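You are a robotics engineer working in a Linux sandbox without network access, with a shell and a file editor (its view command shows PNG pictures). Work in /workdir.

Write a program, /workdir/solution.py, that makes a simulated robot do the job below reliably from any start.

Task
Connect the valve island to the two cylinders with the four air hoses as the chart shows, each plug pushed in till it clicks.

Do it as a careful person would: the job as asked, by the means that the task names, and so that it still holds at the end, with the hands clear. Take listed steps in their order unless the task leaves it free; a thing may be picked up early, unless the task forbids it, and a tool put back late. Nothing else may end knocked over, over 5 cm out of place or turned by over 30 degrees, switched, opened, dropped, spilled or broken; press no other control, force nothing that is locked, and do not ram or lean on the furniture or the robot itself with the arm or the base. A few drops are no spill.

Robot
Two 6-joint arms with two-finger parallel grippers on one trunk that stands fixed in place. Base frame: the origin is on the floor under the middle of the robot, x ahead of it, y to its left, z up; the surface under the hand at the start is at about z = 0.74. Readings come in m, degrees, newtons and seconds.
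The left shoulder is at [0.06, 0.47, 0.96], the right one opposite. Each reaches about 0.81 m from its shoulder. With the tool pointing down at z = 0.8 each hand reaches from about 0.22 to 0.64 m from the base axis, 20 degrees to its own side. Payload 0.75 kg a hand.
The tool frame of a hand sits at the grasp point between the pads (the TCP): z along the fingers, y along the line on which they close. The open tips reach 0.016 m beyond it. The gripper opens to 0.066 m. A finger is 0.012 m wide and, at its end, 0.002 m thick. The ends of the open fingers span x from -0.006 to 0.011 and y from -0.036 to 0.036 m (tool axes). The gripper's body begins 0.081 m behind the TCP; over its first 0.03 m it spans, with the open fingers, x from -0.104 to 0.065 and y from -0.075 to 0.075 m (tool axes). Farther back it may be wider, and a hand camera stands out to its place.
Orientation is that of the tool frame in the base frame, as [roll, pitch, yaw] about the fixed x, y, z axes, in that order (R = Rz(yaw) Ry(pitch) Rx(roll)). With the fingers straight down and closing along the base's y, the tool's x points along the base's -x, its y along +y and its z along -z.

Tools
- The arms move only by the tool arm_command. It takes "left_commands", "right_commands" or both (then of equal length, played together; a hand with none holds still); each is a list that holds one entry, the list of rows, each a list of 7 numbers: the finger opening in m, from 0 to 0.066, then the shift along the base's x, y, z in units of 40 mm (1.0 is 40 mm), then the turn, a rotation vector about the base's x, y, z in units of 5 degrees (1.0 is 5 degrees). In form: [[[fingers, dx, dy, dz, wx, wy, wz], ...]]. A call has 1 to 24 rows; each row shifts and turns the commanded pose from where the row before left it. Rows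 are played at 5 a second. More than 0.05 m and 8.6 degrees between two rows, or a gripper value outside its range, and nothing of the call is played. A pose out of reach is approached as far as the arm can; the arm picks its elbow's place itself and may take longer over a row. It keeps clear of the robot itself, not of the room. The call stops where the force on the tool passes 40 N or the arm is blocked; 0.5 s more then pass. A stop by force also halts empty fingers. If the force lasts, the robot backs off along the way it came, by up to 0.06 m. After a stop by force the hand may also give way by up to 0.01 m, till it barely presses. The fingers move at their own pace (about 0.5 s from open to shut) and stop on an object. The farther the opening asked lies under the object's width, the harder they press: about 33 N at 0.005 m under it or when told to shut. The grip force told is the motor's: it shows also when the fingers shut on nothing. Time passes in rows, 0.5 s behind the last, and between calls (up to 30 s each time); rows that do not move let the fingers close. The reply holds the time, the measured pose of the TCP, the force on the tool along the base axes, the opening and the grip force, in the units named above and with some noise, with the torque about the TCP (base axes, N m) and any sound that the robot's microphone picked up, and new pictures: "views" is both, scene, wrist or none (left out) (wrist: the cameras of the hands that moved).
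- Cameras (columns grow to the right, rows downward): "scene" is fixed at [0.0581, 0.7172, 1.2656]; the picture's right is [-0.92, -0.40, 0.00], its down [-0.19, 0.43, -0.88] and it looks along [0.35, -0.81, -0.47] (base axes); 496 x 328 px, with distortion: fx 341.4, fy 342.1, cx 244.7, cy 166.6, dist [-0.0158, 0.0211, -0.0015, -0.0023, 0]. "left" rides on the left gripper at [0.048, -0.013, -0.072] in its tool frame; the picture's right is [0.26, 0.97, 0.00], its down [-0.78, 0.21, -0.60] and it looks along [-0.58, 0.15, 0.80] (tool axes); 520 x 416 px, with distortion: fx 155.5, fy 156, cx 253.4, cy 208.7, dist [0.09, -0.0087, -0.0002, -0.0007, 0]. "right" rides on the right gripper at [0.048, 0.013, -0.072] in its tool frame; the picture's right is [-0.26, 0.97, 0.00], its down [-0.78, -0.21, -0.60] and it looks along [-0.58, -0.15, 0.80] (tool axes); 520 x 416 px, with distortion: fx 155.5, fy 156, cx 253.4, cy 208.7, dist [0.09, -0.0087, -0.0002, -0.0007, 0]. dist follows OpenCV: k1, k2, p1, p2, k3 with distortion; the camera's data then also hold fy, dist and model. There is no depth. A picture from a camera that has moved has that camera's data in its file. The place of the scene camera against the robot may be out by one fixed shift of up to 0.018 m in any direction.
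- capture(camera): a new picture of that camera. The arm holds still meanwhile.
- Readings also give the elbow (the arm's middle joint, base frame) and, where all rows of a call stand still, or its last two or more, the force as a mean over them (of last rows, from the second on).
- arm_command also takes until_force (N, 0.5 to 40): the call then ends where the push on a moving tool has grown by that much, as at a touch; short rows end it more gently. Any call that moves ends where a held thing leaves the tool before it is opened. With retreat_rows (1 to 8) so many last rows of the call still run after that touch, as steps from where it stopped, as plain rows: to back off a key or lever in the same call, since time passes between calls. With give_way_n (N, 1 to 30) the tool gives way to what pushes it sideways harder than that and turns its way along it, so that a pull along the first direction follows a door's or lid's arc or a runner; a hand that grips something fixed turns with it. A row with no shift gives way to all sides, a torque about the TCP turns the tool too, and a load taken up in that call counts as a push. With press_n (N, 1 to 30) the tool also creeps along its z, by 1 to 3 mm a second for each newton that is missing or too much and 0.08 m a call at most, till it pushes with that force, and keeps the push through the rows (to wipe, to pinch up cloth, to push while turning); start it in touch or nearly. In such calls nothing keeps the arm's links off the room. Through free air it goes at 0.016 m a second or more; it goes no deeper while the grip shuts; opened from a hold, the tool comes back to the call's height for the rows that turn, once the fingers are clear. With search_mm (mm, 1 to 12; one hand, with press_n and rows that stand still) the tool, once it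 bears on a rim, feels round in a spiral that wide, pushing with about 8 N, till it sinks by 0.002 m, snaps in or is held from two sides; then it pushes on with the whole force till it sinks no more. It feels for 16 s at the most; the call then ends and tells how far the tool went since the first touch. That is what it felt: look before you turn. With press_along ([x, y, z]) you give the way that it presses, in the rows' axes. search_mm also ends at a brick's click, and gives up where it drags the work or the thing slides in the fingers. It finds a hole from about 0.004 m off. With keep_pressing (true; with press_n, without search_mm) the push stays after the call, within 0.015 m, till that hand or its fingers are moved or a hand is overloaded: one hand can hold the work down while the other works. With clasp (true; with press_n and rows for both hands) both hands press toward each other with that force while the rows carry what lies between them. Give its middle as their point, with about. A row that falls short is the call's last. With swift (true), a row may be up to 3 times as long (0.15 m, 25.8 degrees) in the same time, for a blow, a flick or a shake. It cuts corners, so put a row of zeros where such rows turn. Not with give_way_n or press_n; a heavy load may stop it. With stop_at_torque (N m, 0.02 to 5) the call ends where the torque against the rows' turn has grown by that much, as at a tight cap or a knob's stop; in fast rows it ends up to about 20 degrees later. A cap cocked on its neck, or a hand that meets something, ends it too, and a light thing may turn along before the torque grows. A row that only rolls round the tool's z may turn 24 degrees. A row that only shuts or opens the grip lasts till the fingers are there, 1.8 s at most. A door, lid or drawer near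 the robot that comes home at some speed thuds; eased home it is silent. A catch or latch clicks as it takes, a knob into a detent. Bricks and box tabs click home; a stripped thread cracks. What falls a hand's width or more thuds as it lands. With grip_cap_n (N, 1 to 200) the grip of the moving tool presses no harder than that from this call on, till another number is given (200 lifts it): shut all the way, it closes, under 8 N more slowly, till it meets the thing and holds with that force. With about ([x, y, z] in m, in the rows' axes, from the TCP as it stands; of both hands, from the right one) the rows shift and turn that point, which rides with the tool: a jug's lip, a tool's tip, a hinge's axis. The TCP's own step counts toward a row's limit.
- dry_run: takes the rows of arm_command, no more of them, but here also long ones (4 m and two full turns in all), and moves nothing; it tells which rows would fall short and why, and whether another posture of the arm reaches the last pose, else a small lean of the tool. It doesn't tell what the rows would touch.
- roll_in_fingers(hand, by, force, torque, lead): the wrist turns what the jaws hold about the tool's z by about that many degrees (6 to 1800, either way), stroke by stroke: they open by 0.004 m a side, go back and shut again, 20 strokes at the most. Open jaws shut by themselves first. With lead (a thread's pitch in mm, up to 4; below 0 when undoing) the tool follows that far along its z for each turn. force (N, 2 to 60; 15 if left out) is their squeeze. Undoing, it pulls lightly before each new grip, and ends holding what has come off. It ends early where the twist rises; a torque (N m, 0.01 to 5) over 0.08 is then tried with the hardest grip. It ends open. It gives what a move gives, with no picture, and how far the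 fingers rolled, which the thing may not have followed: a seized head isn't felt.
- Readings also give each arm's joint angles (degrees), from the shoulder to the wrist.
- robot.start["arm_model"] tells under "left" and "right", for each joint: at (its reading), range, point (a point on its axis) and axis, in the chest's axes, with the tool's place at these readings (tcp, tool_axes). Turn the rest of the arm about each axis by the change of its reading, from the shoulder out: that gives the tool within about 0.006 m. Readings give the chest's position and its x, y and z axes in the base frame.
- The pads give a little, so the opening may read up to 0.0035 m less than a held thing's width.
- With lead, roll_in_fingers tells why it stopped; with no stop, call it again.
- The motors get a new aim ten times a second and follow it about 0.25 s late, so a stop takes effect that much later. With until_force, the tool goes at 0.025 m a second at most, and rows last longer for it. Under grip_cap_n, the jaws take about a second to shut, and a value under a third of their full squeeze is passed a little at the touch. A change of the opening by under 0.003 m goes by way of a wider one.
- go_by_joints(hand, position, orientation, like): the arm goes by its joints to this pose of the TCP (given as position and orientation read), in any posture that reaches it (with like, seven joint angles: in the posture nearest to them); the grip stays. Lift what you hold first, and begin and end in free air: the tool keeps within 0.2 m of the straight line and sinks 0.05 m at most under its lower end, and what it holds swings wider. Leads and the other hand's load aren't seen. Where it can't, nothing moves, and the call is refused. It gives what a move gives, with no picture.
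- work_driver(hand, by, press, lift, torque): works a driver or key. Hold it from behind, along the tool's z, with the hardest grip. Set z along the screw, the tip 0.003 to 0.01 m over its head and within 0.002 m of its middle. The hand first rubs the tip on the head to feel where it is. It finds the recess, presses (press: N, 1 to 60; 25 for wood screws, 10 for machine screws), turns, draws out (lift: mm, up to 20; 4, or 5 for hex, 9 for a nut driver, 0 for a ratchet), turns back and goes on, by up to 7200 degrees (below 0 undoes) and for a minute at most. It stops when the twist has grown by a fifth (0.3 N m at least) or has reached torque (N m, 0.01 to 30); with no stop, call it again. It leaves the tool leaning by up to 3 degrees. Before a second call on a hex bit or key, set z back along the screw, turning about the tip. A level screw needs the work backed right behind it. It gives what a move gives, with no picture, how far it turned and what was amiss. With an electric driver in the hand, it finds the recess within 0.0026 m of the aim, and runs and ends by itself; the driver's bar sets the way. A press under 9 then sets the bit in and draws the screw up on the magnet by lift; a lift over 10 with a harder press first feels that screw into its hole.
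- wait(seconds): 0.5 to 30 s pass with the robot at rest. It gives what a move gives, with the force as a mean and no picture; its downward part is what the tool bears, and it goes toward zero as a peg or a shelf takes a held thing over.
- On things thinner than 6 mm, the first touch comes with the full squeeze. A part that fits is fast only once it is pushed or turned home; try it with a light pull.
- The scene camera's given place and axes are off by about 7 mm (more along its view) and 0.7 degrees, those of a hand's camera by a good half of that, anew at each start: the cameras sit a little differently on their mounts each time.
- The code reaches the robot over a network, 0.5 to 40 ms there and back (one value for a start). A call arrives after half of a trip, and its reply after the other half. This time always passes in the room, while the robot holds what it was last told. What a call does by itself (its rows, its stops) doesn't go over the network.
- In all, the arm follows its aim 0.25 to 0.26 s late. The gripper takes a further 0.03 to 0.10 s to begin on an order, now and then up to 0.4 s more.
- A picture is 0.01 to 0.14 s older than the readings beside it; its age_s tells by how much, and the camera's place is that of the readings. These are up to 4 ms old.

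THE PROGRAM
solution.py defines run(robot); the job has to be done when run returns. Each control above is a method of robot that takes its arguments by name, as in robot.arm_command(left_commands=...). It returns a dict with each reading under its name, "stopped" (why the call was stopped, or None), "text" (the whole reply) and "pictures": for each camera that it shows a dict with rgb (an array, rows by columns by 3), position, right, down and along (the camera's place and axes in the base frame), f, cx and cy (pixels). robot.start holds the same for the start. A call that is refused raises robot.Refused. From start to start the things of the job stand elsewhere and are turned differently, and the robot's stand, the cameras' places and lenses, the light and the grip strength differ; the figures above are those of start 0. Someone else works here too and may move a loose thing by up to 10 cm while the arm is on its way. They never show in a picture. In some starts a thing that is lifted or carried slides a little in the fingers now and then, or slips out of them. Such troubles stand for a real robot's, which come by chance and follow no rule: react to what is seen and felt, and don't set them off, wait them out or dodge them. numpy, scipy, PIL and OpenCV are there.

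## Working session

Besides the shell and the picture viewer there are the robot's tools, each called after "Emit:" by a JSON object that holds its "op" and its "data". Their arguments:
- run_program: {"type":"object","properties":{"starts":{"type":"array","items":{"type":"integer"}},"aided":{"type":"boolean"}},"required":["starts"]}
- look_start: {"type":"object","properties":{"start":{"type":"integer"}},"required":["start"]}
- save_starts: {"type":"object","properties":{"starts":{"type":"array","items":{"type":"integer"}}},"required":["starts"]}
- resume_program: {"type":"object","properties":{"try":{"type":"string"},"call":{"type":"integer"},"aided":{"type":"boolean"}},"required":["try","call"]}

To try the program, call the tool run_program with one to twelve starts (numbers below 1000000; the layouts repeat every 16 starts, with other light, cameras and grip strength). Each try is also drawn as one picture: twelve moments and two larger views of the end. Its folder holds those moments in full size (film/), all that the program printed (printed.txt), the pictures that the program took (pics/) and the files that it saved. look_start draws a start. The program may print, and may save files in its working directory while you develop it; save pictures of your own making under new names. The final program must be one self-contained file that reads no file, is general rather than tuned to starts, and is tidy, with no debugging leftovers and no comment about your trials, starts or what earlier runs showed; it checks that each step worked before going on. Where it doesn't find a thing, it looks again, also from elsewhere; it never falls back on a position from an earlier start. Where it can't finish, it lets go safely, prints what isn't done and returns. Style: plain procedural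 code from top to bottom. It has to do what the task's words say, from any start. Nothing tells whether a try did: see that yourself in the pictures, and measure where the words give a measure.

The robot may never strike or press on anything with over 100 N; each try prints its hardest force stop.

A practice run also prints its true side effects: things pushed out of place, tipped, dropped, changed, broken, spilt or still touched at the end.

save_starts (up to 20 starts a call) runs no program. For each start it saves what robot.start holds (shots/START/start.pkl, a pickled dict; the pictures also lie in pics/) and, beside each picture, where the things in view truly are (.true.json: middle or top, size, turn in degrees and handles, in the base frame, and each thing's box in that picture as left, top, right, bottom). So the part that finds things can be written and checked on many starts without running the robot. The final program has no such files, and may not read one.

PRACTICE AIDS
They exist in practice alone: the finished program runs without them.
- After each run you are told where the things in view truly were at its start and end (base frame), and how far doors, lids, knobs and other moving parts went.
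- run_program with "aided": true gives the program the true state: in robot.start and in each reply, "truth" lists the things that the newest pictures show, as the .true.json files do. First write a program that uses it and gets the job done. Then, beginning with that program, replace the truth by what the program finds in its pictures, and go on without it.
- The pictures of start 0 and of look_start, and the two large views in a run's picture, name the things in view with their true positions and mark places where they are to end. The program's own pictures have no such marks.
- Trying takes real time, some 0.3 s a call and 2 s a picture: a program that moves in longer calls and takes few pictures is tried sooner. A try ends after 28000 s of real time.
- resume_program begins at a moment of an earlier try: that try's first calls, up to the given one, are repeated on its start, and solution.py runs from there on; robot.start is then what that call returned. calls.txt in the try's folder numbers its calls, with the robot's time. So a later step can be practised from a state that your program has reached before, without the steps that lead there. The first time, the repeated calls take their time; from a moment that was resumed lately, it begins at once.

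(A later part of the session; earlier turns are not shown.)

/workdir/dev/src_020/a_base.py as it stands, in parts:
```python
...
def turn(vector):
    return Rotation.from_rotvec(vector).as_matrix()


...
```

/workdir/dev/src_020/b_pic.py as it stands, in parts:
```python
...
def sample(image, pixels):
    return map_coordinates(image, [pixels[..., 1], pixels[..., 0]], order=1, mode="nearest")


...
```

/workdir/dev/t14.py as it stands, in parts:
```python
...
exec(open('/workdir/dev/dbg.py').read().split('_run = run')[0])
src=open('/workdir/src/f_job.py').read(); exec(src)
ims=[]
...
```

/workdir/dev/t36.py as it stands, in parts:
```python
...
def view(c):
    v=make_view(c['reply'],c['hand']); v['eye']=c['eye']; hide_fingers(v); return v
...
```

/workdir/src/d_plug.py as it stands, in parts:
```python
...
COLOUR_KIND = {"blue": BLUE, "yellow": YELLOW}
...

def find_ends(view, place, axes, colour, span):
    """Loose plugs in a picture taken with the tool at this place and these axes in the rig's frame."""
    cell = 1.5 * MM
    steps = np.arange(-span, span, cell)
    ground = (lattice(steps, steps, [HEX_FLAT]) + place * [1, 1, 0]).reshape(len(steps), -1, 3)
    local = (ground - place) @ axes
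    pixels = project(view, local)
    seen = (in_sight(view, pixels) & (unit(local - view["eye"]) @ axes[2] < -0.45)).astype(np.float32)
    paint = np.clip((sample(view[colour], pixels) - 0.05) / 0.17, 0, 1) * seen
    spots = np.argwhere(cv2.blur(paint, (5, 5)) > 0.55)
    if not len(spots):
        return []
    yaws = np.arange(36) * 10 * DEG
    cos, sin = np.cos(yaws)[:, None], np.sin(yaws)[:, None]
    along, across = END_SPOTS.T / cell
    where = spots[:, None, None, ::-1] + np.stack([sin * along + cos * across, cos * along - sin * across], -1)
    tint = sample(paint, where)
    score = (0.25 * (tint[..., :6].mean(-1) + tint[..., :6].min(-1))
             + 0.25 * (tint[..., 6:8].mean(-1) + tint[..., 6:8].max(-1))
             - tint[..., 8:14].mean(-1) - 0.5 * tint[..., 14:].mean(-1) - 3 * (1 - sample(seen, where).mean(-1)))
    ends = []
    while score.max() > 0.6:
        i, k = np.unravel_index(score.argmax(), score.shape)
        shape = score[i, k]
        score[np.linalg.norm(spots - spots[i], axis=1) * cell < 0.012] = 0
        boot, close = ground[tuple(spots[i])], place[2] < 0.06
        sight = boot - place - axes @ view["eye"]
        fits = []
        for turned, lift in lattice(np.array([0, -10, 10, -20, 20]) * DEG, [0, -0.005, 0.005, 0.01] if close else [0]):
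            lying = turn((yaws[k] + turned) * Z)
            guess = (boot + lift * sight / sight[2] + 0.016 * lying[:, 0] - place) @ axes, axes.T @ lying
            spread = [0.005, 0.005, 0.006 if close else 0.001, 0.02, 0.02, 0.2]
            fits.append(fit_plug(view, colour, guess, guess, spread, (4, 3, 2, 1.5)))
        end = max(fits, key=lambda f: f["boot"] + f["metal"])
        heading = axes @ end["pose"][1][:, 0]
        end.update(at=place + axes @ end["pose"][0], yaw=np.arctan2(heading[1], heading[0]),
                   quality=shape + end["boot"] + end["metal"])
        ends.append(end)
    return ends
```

View /workdir/v/a.png

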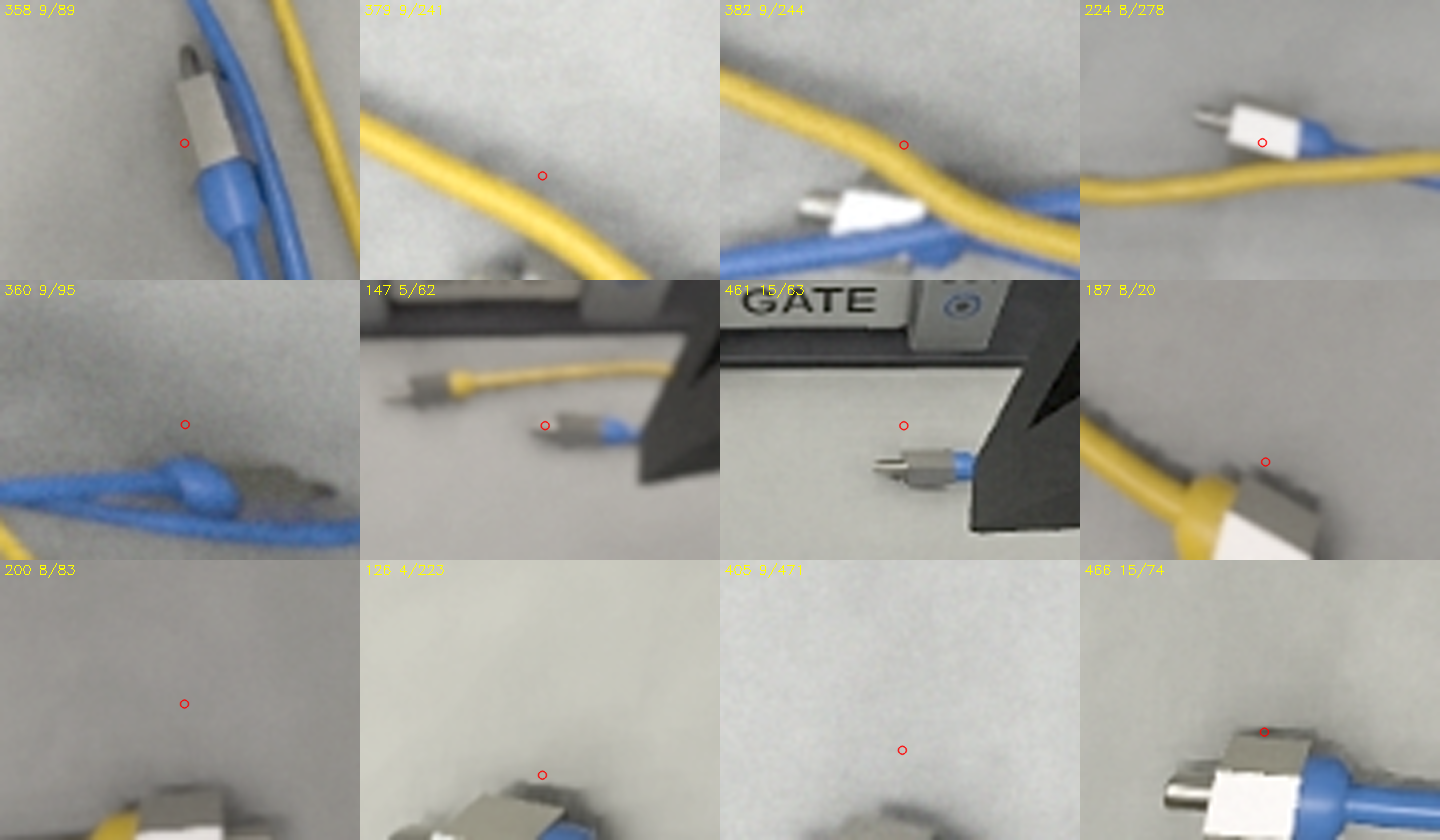

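```bash
cd /workdir; cat > dev/ed.py <<'EOF'
def sub(path, old, new):
    s=open(path).read(); assert s.count(old)==1, (path, old[:60], s.count(old)); open(path,'w').write(s.replace(old,new))
def between(path, a, b, new):
    s=open(path).read(); i=s.index(a); j=s.index(b,i) if b else len(s); open(path,'w').write(s[:i]+new+s[j:])
A,B,C,D,E,F=['/workdir/src/'+n+'.py' for n in 'a_base b_pic c_see d_plug e_arm f_job'.split()]
EOF
python - <<'EOF'
exec(open('/workdir/dev/ed.py').read())
sub(D,'''    paint = np.clip((sample(view[colour], pixels) - 0.05) / 0.17, 0, 1) * seen
''','''    paints = {each: np.clip((sample(view[each], pixels) - 0.05) / 0.17, 0, 1) * seen for each in COLOUR_KIND}
    paint = paints[colour]
''')
between(D,'    tint = sample(paint, where)','    ends = []\n    while','''    tint, hose = sample(paint, where), sample(np.maximum(*paints.values()), where[..., 6:8, :])
    score = (0.25 * (tint[..., :6].mean(-1) + tint[..., :6].min(-1) + hose.mean(-1) + hose.max(-1))
             - tint[..., 8:14].mean(-1) - 0.5 * np.minimum(tint[..., 14::2].mean(-1), tint[..., 15::2].mean(-1))
             - 3 * (1 - sample(seen, where).mean(-1)))
''')
sub(D,'''        score[np.linalg.norm(spots - spots[i], axis=1) * cell < 0.012] = 0
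''','''        score[np.outer(np.linalg.norm(spots - spots[i], axis=1) * cell < 0.010, np.cos(yaws - yaws[k]) > 0.5)] = 0
''')
EOF
python dev/t36.py b; python dev/t37.py b 1
```

```text
0.3 views 206 cpu 1.2 max 3.1 true 422 q pct [1.33 1.76 2.29 2.45] metal [0.15 0.3  0.54 0.66] missed 37 false 4693 q>1.7&m>.2 169 q>2.1 5
  missed 126:4/223b(-169,439) 147:5/62b(-68,213) 155:5/127b(-68,213) 164:5/200b(-180,438) 187:8/20y(-156,-246) 200:8/83y(-169,-413) 225:8/279b(-123,172) 228:8/282b(-123,172) 230:8/284b(-123,170) 232:8/287b(-130,139) 235:8/290b(-130,139) 239:8/295b(-139,107) 242:8/298b(-139,107) 249:8/333b(-166,155) 252:8/336b(-166,155) 254:8/338b(-166,155) 256:8/341b(-164,138) 259:8/344b(-164,138) 266:8/352b(-165,103) 362:9/97b(-172,473) 379:9/241b(-160,253) 380:9/242b(-160,252) 381:9/243b(-160,252) 382:9/244b(-160,252) 384:9/246b(-160,252) 385:9/247b(-160,252) 405:9/471y(-148,409) 461:15/63b(-66,201) 466:15/74b(-182,208) 480:15/165b(-163,456) 481:15/166b(-182,208) 484:15/173b(-182,208) 489:15/186b(-163,456) 489:15/186b(-182,208) 490:15/187b(-163,456) 490:15/187b(-182,208) 490:15/187y(-238,400)
  weak 33:0/363(q2.0 m0.2) 41:2/3(q1.8 m0.6) 41:2/3(q1.8 m0.6) 71:2/231(q1.9 m0.2) 114:4/105(q1.8 m0.4) 154:5/126(q2.1 m0.2) 192:8/35(q2.0 m0.2) 199:8/82(q2.0 m0.4) 200:8/83(q1.8 m0.1) 200:8/83(q1.9 m0.5) 202:8/85(q2.1 m0.2) 224:8/278(q1.3 m0.1) 226:8/280(q1.4 m0.3) 227:8/281(q1.8 m0.6) 229:8/283(q1.2 m0.4) 230:8/284(q1.9 m0.2) 231:8/286(q1.3 m0.2) 233:8/288(q1.5 m0.6) 234:8/289(q1.7 m0.6) 237:8/292(q2.0 m0.5) 238:8/294(q1.5 m0.4) 239:8/295(q2.0 m0.4) 240:8/296(q1.3 m0.4) 241:8/297(q1.6 m0.6) 244:8/300(q1.9 m0.4) 250:8/334(q1.6 m0.4) 251:8/335(q1.6 m0.5) 255:8/339(q1.6 m0.5) 257:8/342(q1.3 m0.3) 258:8/343(q1.6 m0.5) 261:8/346(q2.0 m0.3) 262:8/347(q1.5 m0.3) 263:8/349(q1.8 m0.4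) 265:8/351(q1.5 m0.4) 269:8/355(q1.5 m0.2) 349:9/16(q2.1 m0.2) 360:9/95(q1.6 m0.2) 375:9/225(q1.9 m0.6) 383:9/245(q1.7 m0.1) 418:13/103(q1.4 m0.1) 454:15/3(q2.0 m0.1) 454:15/3(q1.8 m0.2)
  false 12:0/101(-59,-307 q2.0 m0.2) 34:0/364(-12,-157 q2.1 m0.4) 45:2/17(-50,383 q1.9 m0.2) 52:2/83(-88,276 q2.0 m0.3) 52:2/83(-76,-8 q1.9 m0.3) 64:2/211(-23,-13 q1.9 m0.4) 73:2/234(-159,129 q1.9 m0.4) 90:2/442(-15,-152 q2.1 m0.5) 90:2/442(-14,-186 q1.9 m0.4) 102:4/2(-64,-301 q1.9 m0.2) 102:4/2(-102,-269 q1.9 m0.3) 102:4/2(-144,-68 q2.0 m0.4) 105:4/17(-55,348 q2.0 m0.2) 109:4/66(-34,-4 q1.9 m0.3) 114:4/105(-52,-164 q2.1 m0.4) 126:4/223(-28,-32 q1.9 m0.4) 151:5/77(-67,-325 q2.0 m0.2) 158:5/140(-65,-324 q1.9 m0.2) 158:5/140(-9,67 q2.0 m0.3) 218:8/258(-30,-8 q2.0 m0.4) 218:8/258(-25,-17 q1.9 m0.3) 222:8/274(-128,61 q1.9 m0.3) 225:8/279(-127,0 q1.9 m0.5) 232:8/287(-141,76 q1.9 m0.3) 232:8/287(-142,14 q2.2 m0.5) 239:8/295(-152,77 q1.9 m0.3) 239:8/295(-142,9 q2.0 m0.4) 263:8/349(-159,3 q1.9 m0.3) 346:9/2(-128,-309 q1.9 m0.3) 355:9/75(-98,37 q2.0 m0.4) 355:9/75(-88,-252 q1.9 m0.3) 355:9/75(-102,90 q2.0 m0.6) 356:9/77(-110,-88 q2.0 m0.3) 356:9/77(-108,30 q2.1 m0.5) 356:9/77(-88,-252 q1.9 m0.2) 357:9/79(-105,-60 q1.9 m0.2) 357:9/79(-94,-252 q1.9 m0.2) 357:9/79(-116,14 q2.0 m0.4) 366:9/111(-153,-32 q1.9 m0.3) 372:9/181(-140,33 q2.3 m0.4) 372:9/181(-13,27 q2.2 m0.5) 372:9/181(-19,58 q2.0 m0.3) 372:9/181(-13,89 q2.1 m0.6) 375:9/225(-18,6 q1.9 m0.4) 383:9/245(-201,375 q2.0 m0.2) 383:9/245(-182,143 q1.9 m0.3) 402:9/436(-27,167 q2.0 m0.3) 409:13/2(-30,-289 q1.9 m0.3) 412:13/16(-113,237 q1.9 m0.2) 412:13/16(-72,352 q1.9 m0.2) 433:13/272(-120,-8 q1.9 m0.5) 458:15/18(-93,168 q1.9 m0.4) 466:15/74(-73,-149 q1.9 m0.4) 475:15/137(-197,-7 q1.9 m0.4) 482:15/167(-183,165 q1.9 m0.4) 482:15/167(-175,6 q1.9 m0.4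) 485:15/174(-175,401 q1.9 m0.3) 485:15/174(-176,6 q1.9 m0.4) 487:15/180(-180,3 q2.0 m0.3) 489:15/186(-202,454 q2.5 m0.6) 490:15/187(-202,449 q2.8 m0.8) 490:15/187(-225,186 q1.9 m0.4) 492:15/189(-195,-2 q1.9 m0.4)
0.18 views 112 cpu 0.4 max 1.7 true 154 q pct [1.67 2.12 2.39 2.52] metal [0.22 0.37 0.52 0.67] missed 1 false 835 q>1.7&m>.2 27 q>2.1 1
  missed 106:4/31y(-184,265)
  weak 245:8/312(q1.4 m0.1) 270:8/366(q1.6 m0.4) 353:9/63(q1.9 m0.5) 370:9/170(q1.7 m0.6) 445:13/387(q2.0 m0.2) 471:15/101(q2.1 m0.2)
  false 7:0/53(-156,163 q1.9 m0.3) 13:0/116(-142,-257 q1.9 m0.2) 25:0/238(-102,377 q1.9 m0.2) 56:2/107(-61,-226 q2.0 m0.2) 115:4/118(-54,-158 q1.9 m0.2) 115:4/118(-97,-264 q2.0 m0.2) 118:4/151(-171,416 q2.0 m0.3) 118:4/151(-189,417 q1.9 m0.3) 121:4/177(-188,-324 q2.0 m0.3) 127:4/238(-99,386 q2.0 m0.3) 142:5/3(-175,-266 q2.0 m0.2) 142:5/3(-165,-265 q1.9 m0.3) 219:8/259(-195,-361 q1.9 m0.2) 353:9/63(-41,371 q1.9 m0.3) 358:9/89(-76,-263 q2.0 m0.3) 425:13/185(-200,-339 q1.9 m0.3) 459:15/30(-82,170 q1.9 m0.3)
0.07 views 101 cpu 0.9 max 3.2 true 97 q pct [1.95 2.15 2.42 2.52] metal [0.3  0.37 0.52 0.63] missed 0 false 502 q>1.7&m>.2 6 q>2.1 0
  missed 
  weak 101:2/562(q2.0 m0.5) 104:4/4(q2.0 m0.3) 473:15/103(q1.8 m0.3)
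  false 8:0/54(-151,160 q2.0 m0.3) 8:0/54(-135,134 q1.9 m0.3)
```

```bash
cd /workdir; python - <<'EOF'
exec(open('/workdir/dev/ed.py').read())
between(D,'    tint, hose = sample(paint, where)','    ends = []\n    while','''    tint, bare = sample(paint, where), sample(np.maximum(*paints.values()), where[..., 8:14, :])
    score = (0.25 * (tint[..., :6].mean(-1) + tint[..., :6].min(-1) + tint[..., 6:8].mean(-1) + tint[..., 6:8].max(-1))
             - bare.mean(-1) - 0.5 * tint[..., 14:].mean(-1) - 3 * (1 - sample(seen, where).mean(-1)))
''')
EOF
python dev/t36.py c; python dev/t37.py c 1 | cut -c1-900
```

```text
0.3 views 206 cpu 0.5 max 1.3 true 403 q pct [1.77 2.   2.31 2.46] metal [0.19 0.32 0.54 0.67] missed 56 false 1332 q>1.7&m>.2 124 q>2.1 2
  missed 126:4/223b(-169,439) 147:5/62b(-68,213) 155:5/127b(-68,213) 164:5/200b(-180,438) 187:8/20y(-156,-246) 200:8/83y(-169,-413) 224:8/278b(-123,172) 225:8/279b(-123,172) 226:8/280b(-123,172) 227:8/281b(-123,172) 228:8/282b(-123,172) 229:8/283b(-123,170) 230:8/284b(-123,170) 231:8/286b(-130,140) 232:8/287b(-130,139) 233:8/288b(-130,139) 234:8/289b(-130,139) 235:8/290b(-130,139) 238:8/294b(-139,107) 239:8/295b(-139,107) 240:8/296b(-139,107) 241:8/297b(-139,107) 242:8/298b(-139,107) 249:8/333b(-166,155) 250:8/334b(-166,155) 251:8/335b(-166,155) 252:8/336b(-166,155) 254:8/338b(-166,155) 255:8/339b(-166,155) 256:8/341b(-164,138) 257:8/342b(-164,138) 258:8/343b(-164,138) 259:8/344b(-164,138) 262:8/347b(-164,138) 265:8/351b(-165,103) 266:8/352b(-165,103) 360:9/95b(-101,-102) 362:9/97b(-172,473) 379:9/241b(-160,253) 380:9/242b(-160,252) 381:9/243b(-160,252) 382:9/244b(-160,252) 383:9/245b(-1
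  weak 33:0/363(q2.0 m0.2) 41:2/3(q1.8 m0.6) 41:2/3(q1.8 m0.6) 70:2/230(q1.9 m0.3) 114:4/105(q1.8 m0.4) 154:5/126(q2.1 m0.2) 192:8/35(q2.0 m0.2) 199:8/82(q2.0 m0.4) 200:8/83(q1.8 m0.1) 200:8/83(q1.9 m0.5) 202:8/85(q2.1 m0.2) 230:8/284(q1.9 m0.2) 237:8/292(q2.0 m0.5) 239:8/295(q2.0 m0.4) 244:8/300(q1.9 m0.4) 261:8/346(q2.0 m0.3) 263:8/349(q1.8 m0.4) 269:8/355(q1.4 m0.2) 349:9/16(q2.1 m0.2) 375:9/225(q1.9 m0.6) 418:13/103(q1.7 m0.0) 454:15/3(q2.0 m0.1) 454:15/3(q1.8 m0.2)
  false 12:0/101(-59,-307 q2.0 m0.2) 45:2/17(-50,383 q1.9 m0.2) 52:2/83(-88,276 q2.0 m0.3) 71:2/231(-170,52 q2.0 m0.5) 102:4/2(-64,-301 q1.9 m0.2) 102:4/2(-144,-68 q1.9 m0.4) 105:4/17(-55,348 q2.0 m0.2) 114:4/105(-52,-164 q2.0 m0.4) 141:5/2(-62,-320 q1.9 m0.3) 151:5/77(-67,-325 q2.0 m0.2) 158:5/140(-65,-324 q1.9 m0.2) 218:8/258(-44,-38 q1.9 m0.3) 232:8/287(-141,76 q1.9 m0.3) 239:8/295(-152,77 q1.9 m0.3) 346:9/2(-128,-309 q1.9 m0.3) 355:9/75(-88,-252 q1.9 m0.3) 356:9/77(-88,-252 q1.9 m0.2) 357:9/79(-93,-252 q1.9 m0.2) 366:9/111(-153,-32 q1.9 m0.3) 372:9/181(-29,2 q2.0 m0.2) 372:9/181(-12,27 q2.1 m0.5) 372:9/181(-13,89 q2.0 m0.5) 383:9/245(-200,375 q1.9 m0.2) 383:9/245(-182,143 q1.9 m0.3) 412:13/16(-113,237 q1.9 m0.2) 412:13/16(-69,351 q1.9 m0.2) 434:13/273(-111,394 q1.9 m0.2) 458:15/18(-93,168 q1.9 m0.4) 466:15/74(-67,-116 q1.9 m0.3) 475:15/137(-197,-7 q1.9 m0.4) 481:15/166(-68,-42 q1.9 m
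0.18 views 112 cpu 0.3 max 0.7 true 152 q pct [1.94 2.15 2.4  2.53] metal [0.25 0.38 0.53 0.68] missed 3 false 501 q>1.7&m>.2 20 q>2.1 0
  missed 106:4/31y(-184,265) 245:8/312b(-138,108) 270:8/366b(-165,104)
  weak 7:0/53(q2.0 m0.3) 353:9/63(q1.9 m0.5) 370:9/170(q1.7 m0.6) 445:13/387(q2.0 m0.2) 471:15/101(q2.1 m0.2)
  false 7:0/53(-156,163 q1.9 m0.3) 46:2/29(-168,279 q1.9 m0.3) 56:2/107(-61,-226 q1.9 m0.2) 65:2/212(-215,-349 q1.9 m0.3) 115:4/118(-54,-158 q1.9 m0.2) 115:4/118(-97,-264 q1.9 m0.2) 118:4/151(-171,416 q1.9 m0.3) 127:4/238(-99,387 q1.9 m0.3) 142:5/3(-175,-266 q1.9 m0.2) 358:9/89(-76,-263 q1.9 m0.3) 459:15/30(-183,184 q1.9 m0.2) 459:15/30(-82,170 q1.9 m0.3)
0.07 views 101 cpu 0.7 max 1.9 true 97 q pct [1.87 2.03 2.42 2.52] metal [0.3  0.37 0.52 0.63] missed 0 false 346 q>1.7&m>.2 6 q>2.1 0
  missed 
  weak 101:2/562(q2.0 m0.5) 104:4/4(q2.0 m0.3) 214:8/186(q1.9 m0.6) 473:15/103(q1.8 m0.3)
  false 8:0/54(-151,160 q2.0 m0.3) 8:0/54(-135,134 q1.9 m0.3)
```

```bash
cd /workdir; python - <<'EOF'
exec(open('/workdir/dev/ed.py').read())
between(D,'    tint, bare = sample(paint, where)','    ends = []\n    while','''    tint, bare = sample(paint, where), sample(np.maximum(*paints.values()), where[..., 8:14, :])
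    score = (0.25 * (tint[..., :6].mean(-1) + tint[..., :6].min(-1) + tint[..., 6:8].mean(-1) + tint[..., 6:8].max(-1))
             - bare.mean(-1) - 0.5 * np.minimum(tint[..., 14::2].mean(-1), tint[..., 15::2].mean(-1))
             - 3 * (1 - sample(seen, where).mean(-1)))
''')
sub(D,'''                   quality=shape + end["boot"] + end["metal"])
        ends.append(end)
    return ends
''','''                   quality=shape + end["boot"] + end["metal"])
        ends.append(end)
    return distinct(ends)
''')
sub(D,'''def find_ends(''','''def distinct(ends):
    """Of sightings that share a boot, only the best; the best come first."""
    kept = []
    for end in sorted(ends, key=lambda e: -e["quality"]):
        boot = end["at"][:2] - 0.016 * turn(end["yaw"] * Z)[:2, 0]
        if all(np.linalg.norm(boot - other) > 0.013 for _, other in kept):
            kept.append((end, boot))
    return [end for end, _ in kept]


def find_ends(''')
EOF
python dev/t36.py d; python dev/t37.py d 1 | cut -c1-1100 | grep -v "^  missed 1"
```

```text
0.3 views 206 cpu 0.7 max 2.0 true 402 q pct [1.8  2.01 2.31 2.46] metal [0.19 0.32 0.55 0.67] missed 57 false 644 q>1.7&m>.2 51 q>2.1 3
  weak 33:0/363(q2.0 m0.2) 41:2/3(q1.8 m0.6) 41:2/3(q1.8 m0.6) 70:2/230(q1.9 m0.3) 154:5/126(q2.1 m0.2) 192:8/35(q2.0 m0.2) 199:8/82(q2.0 m0.4) 200:8/83(q1.8 m0.1) 200:8/83(q1.9 m0.5) 202:8/85(q2.1 m0.2) 230:8/284(q1.9 m0.2) 237:8/292(q2.0 m0.5) 239:8/295(q2.0 m0.4) 244:8/300(q1.9 m0.4) 261:8/346(q2.0 m0.3) 263:8/349(q1.8 m0.4) 269:8/355(q1.4 m0.2) 349:9/16(q2.1 m0.2) 375:9/225(q1.9 m0.6) 418:13/103(q1.4 m0.1) 454:15/3(q2.0 m0.1) 454:15/3(q1.8 m0.2)
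  false 34:0/364(-12,-157 q2.1 m0.4) 52:2/83(-76,-8 q1.9 m0.3) 73:2/234(-159,129 q1.9 m0.4) 90:2/442(-15,-152 q2.1 m0.5) 102:4/2(-144,-68 q2.0 m0.4) 109:4/66(-34,-4 q1.9 m0.3) 126:4/223(-28,-32 q1.9 m0.4) 218:8/258(-30,-8 q2.0 m0.4) 218:8/258(-25,-17 q1.9 m0.3) 232:8/287(-141,76 q1.9 m0.3) 239:8/295(-152,77 q1.9 m0.3) 366:9/111(-153,-32 q1.9 m0.3) 372:9/181(-13,27 q2.2 m0.5) 372:9/181(-13,89 q2.1 m0.6) 383:9/245(-182,143 q1.9 m0.3) 475:15/137(-197,-7 q1.9 m0.4) 482:15/167(-175,6 q1.9 m0.4) 485:15/174(-176,6 q1.9 m0.4) 487:15/180(-180,3 q2.0 m0.3) 489:15/186(-202,454 q2.5 m0.6) 490:15/187(-202,449 q2.8 m0.8) 490:15/187(-225,186 q1.9 m0.4) 492:15/189(-195,-2 q1.9 m0.4)
0.18 views 112 cpu 0.3 max 0.8 true 152 q pct [1.94 2.17 2.4  2.53] metal [0.25 0.38 0.53 0.67] missed 3 false 59 q>1.7&m>.2 8 q>2.1 0
  weak 7:0/53(q2.0 m0.3) 353:9/63(q1.9 m0.5) 370:9/170(q1.7 m0.6) 445:13/387(q2.0 m0.2) 471:15/101(q2.1 m0.2)
  false 56:2/107(-61,-226 q2.0 m0.2) 115:4/118(-97,-264 q2.0 m0.2) 121:4/177(-188,-324 q2.0 m0.3) 353:9/63(-41,371 q1.9 m0.3) 358:9/89(-76,-263 q2.0 m0.3) 425:13/185(-200,-339 q1.9 m0.3)
0.07 views 101 cpu 0.8 max 2.3 true 97 q pct [1.87 2.03 2.4  2.52] metal [0.3  0.37 0.52 0.63] missed 0 false 53 q>1.7&m>.2 1 q>2.1 0
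  missed 
  weak 101:2/562(q2.0 m0.5) 104:4/4(q2.0 m0.3) 214:8/186(q1.9 m0.6) 473:15/103(q1.8 m0.3)
  false 8:0/54(-151,160 q2.0 m0.3)
```

```bash
cd /workdir; wc -l src/*; cat src/a_base.py src/e_arm.py
```

```text
   63 src/a_base.py
  155 src/b_pic.py
  157 src/c_see.py
  141 src/d_plug.py
  184 src/e_arm.py
  515 src/f_job.py
 1215 total
"""Connects a valve island to two cylinders with four push-in air hoses.

Each hand works from its own camera: it finds the rig and the plugs, picks a plug off
the table, measures how the plug sits in the fingers, lines it up with its port and
pushes it in till it snaps.  Lengths are in metres, angles in radians unless named.
"""
import cv2
import numpy as np
from scipy.ndimage import map_coordinates
from scipy.spatial.transform import Rotation

MM = 0.001
DEG = np.pi / 180
X, Y, Z = np.eye(3)
HANDS = ("left", "right")
SIDE = {"left": 1, "right": -1}
TABLE = 0.74

# The rig's own frame: x into the port faces, y to the left, z up from the table.
PORT_Y = {"GATE IN": 0.330, "GATE OUT": 0.180, "1A": 0.066, "1B": 0.026,
          "2A": -0.026, "2B": -0.066, "PUSHER OUT": -0.180, "PUSHER IN": -0.330}
PORT_Z = 0.048

# The chart, as colour, valve port and cylinder port.  The inner valve ports come first,
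# since the fingers need room beside them.
CHART = [("yellow", "1B", "PUSHER IN"), ("blue", "2A", "GATE OUT"),
         ("yellow", "2B", "GATE IN"), ("blue", "1A", "PUSHER OUT")]
HOSE_LENGTH = 0.58      # between the middles of its plugs


def check(condition, trouble):
    """Ends the present attempt when a step has not worked."""
    if not condition:
        raise RuntimeError(trouble)


# ---------------------------------------------------------------- geometry

def turn(vector):
    return Rotation.from_rotvec(vector).as_matrix()


def turn_between(start, end):
    return Rotation.from_matrix(end @ start.T).as_rotvec()


def unit(v):
    return v / np.maximum(np.linalg.norm(v, axis=-1, keepdims=True), 1e-12)


def wrap(angle):
    return (angle + np.pi) % (2 * np.pi) - np.pi


def attitude(yaw=0.0, tilt=0.0, roll=0.0):
    """Tool axes: fingers down, tipped forward by tilt, rolled about the forward line."""
    return turn(yaw * Z) @ turn(roll * X) @ turn(-tilt * Y) @ np.diag([-1.0, 1.0, -1.0])


def read_pose(reply, hand):
    axes = Rotation.from_euler("xyz", reply[hand + "_orientation"], degrees=True)
    return np.array(reply[hand + "_position"], float), axes.as_matrix()



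# ---------------------------------------------------------------- moving the arms
# Goals are true poses of the tool in the rig's frame.  Each arm keeps what its camera last
# told about the error of its readings: a shift of the place and a lean of the axes.

JOINTS = [0, 1, 3, 4, 5, 6]
DEAD_BAND = np.array([0.06, 0.7, 0.28, 0.06, 0.06, 0.05]) * DEG     # friction, to either side
STIFFNESS = np.array([64, 156, 315, 37, 100, 8.0])                  # N m per radian
MOST_LAG = 0.065        # an aim farther from the tool counts as a blocked arm
WIDE = 0.066


def new_cell(robot):
    cell = {"robot": robot, "reply": robot.start, "heading": np.eye(3), "filled": [], "setbacks": 0,
            "snapped": False}
    for hand in HANDS:
        cell[hand] = {"cell": cell, "hand": hand, "side": SIDE[hand], "model": robot.start["arm_model"][hand],
                      "aim": read_pose(robot.start, hand), "grip": WIDE, "sag": np.zeros(6),
                      "shift": -np.array([0.5, 0, TABLE]), "lean": np.eye(3), "eye": None, "plug": None}
    return cell


def forward(arm, joints):
    """The tool's pose in the base frame and its Jacobian."""
    model, reply = arm["model"], arm["cell"]["reply"]
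    axes, place = np.array(reply["chest axes"]).T, np.array(reply["chest position"])
    lines = []
    for angle, k in zip(joints, JOINTS):
        axis, point = unit(np.array(model["axis"][k])), np.array(model["point"][k])
        lines.append((axes @ axis, axes @ point + place))
        step = turn(axis * (angle - model["at"][k] * DEG))
        place, axes = place + axes @ (point - step @ point), axes @ step
    place = place + axes @ model["tcp"]
    axes = Rotation.from_matrix(axes @ np.array(model["tool_axes"]).T).as_matrix()
    directions, points = np.array(lines).transpose(1, 0, 2)
    return (place, axes), np.c_[np.cross(directions, place - points), directions].T


def inverse(arm, pose, joints):
    """Joint angles for a pose in the base frame, reached from the given ones."""
    for _ in range(40):
        (place, axes), jacobian = forward(arm, joints)
        error = np.r_[pose[0] - place, turn_between(axes, pose[1])]
        if np.abs(error).max() < 1e-6:
            break
        step = np.linalg.solve(jacobian.T @ jacobian + 1e-5 * np.eye(6), jacobian.T @ error)
        joints = joints + step * min(1, 0.25 / np.abs(step).max())
        joints[2] = max(joints[2], 5 * DEG)
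    return joints


def joints_now(arm):
    reply = arm["cell"]["reply"]
    return inverse(arm, read_pose(reply, arm["hand"]), np.array(reply[arm["hand"] + "_joint angles"])[JOINTS] * DEG)


def joints_for(arm, pose):
    reading = arm["cell"]["heading"].T @ (pose[0] - arm["shift"]), arm["lean"].T @ pose[1]
    return inverse(arm, reading, joints_now(arm))


def pose_now(arm):
    place, axes = read_pose(arm["cell"]["reply"], arm["hand"])
    return arm["cell"]["heading"] @ place + arm["shift"], arm["lean"] @ axes


def set_pose_now(arm, pose):
    place, axes = read_pose(arm["cell"]["reply"], arm["hand"])
    arm["shift"], arm["lean"] = pose[0] - arm["cell"]["heading"] @ place, pose[1] @ axes.T


def grip_width(arm):
    return arm["cell"]["reply"][arm["hand"] + "_grip_width"]


def holding(arm):
    return arm["grip"] == 0 and 0.010 < grip_width(arm) < 0.0185


def resting_aim(arm):
    """The aim at which the arm stays where it is without pushing."""
    return forward(arm, joints_now(arm) + arm["sag"])[0]


def way_to(arm, aim):
    """The shift and the turn from the arm's aim to a new one, in the units of a row."""
    way = np.r_[aim[0] - arm["aim"][0], turn_between(arm["aim"][1], aim[1])]
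    return way / np.repeat([0.04, 5 * DEG], 3)


def in_reach(arm, pose):
    row = [0.03] + way_to(arm, forward(arm, joints_for(arm, pose) + arm["sag"])[0]).tolist()
    reply = arm["cell"]["robot"].dry_run(**{arm["hand"] + "_commands": [[row]]})
    return arm["hand"] + " hand would fall short" not in reply


def play(legs, step=0.03, still=1, look=False, free=True):
    """Takes each arm's aim in a straight line to a new one, with the fingers at arm["grip"]."""
    cell = legs[0][0]["cell"]
    ways = [way_to(arm, aim) for arm, aim in legs]
    count = max(int(max(np.linalg.norm(w[:3]) * 0.04 / step, np.linalg.norm(w[3:]) / 1.4)) + 1 for w in ways)
    rows = {}
    for (arm, aim), way in zip(legs, ways):
        rows[arm["hand"] + "_commands"] = ([[arm["grip"]] + (way / count).tolist()] * count
                                           + [[arm["grip"]] + [0.0] * 6] * still)
        arm["aim"] = aim
    for first in range(0, count + still, 24):
        views = {"views": "wrist"} if look and first + 24 >= count + still else {}
        cell["reply"] = cell["robot"].arm_command(
            **{name: [part[first:first + 24]] for name, part in rows.items()}, **views)
        record(cell)  #DBG
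        cell["snapped"] |= "snap" in cell["reply"]["text"]
        if cell["reply"]["stopped"]:
            say("stopped:", cell["reply"]["stopped"])  #DBG
            for arm, _ in legs:
                arm["aim"] = resting_aim(arm) if free else read_pose(cell["reply"], arm["hand"])
            return False
    return True


def learn_sag(arm, before):
    """Takes the joints' sag from how far they lag behind their aim after a free move from before."""
    now = joints_now(arm)
    went, lag = now - before, inverse(arm, arm["aim"], now) - now
    rate = np.interp(np.abs(went), [0.11 * DEG, 0.12 * DEG, 1.5 * DEG], [0, 0.5, 1])
    sag = arm["sag"] + rate * (lag - np.sign(went) * DEAD_BAND - arm["sag"])
    arm["sag"] = np.clip(np.clip(sag, lag - 1.2 * DEAD_BAND, lag + 1.2 * DEAD_BAND), -6 * DEG, 6 * DEG)


def check_hold(arm):
    check(arm["grip"] > 0 or holding(arm), "the plug slipped out of the fingers")


def move(legs, step=0.03, look=False, push=None):
    """Moves arms to poses, allowing for sag and friction.

    Push is a force along the rig's x; without one the way has to be free.
    """
    aims, starts = [], [joints_now(arm) for arm, _ in legs]
    for (arm, pose), now in zip(legs, starts):
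        goal = joints_for(arm, pose)
        aim = goal + arm["sag"] + np.sign(goal - now) * DEAD_BAND
        if push:
            jacobian = forward(arm, goal)[1][:3]
            bend = arm["cell"]["heading"][0] @ jacobian / STIFFNESS
            aim += bend * min(push, MOST_LAG / np.linalg.norm(jacobian @ bend))
        aims.append((arm, forward(arm, aim)[0]))
    done = play(aims, step, look=look, free=push is None)
    for (arm, _), before in zip(legs, starts):
        check_hold(arm)
        if push is None:
            check(done, "the arm was stopped on its way")
            learn_sag(arm, before)


def creep(arm, shift, way, look=False):
    """A short shift with no turn in it, since turns jolt the tool; across the way it is damped."""
    shift = arm["cell"]["heading"].T @ (0.7 * shift + 0.3 * (shift @ way) * way)
    done = play([(arm, (arm["aim"][0] + shift, arm["aim"][1]))], 0.004, look=look)
    check_hold(arm)
    return done


def set_grip(arm, opening):
    """Eases any push and sets the fingers."""
    play([(arm, resting_aim(arm))], 0.006, free=False)
    arm["grip"] = opening
    play([(arm, arm["aim"])], still=4, free=False)


def picture(arm):
    """The arm's picture: the one that came with the last move, else a new one."""
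    cell, hand = arm["cell"], arm["hand"]
    if hand not in (cell["reply"].get("pictures") or {}):
        cell["reply"] = dict(cell["reply"], pictures=cell["robot"].capture(camera=hand)["pictures"])
        record(cell, True)  #DBG
    return make_view(cell["reply"], hand)


def look(arm):
    view = dict(picture(arm), eye=arm["eye"])
    hide_fingers(view)
    return view
```

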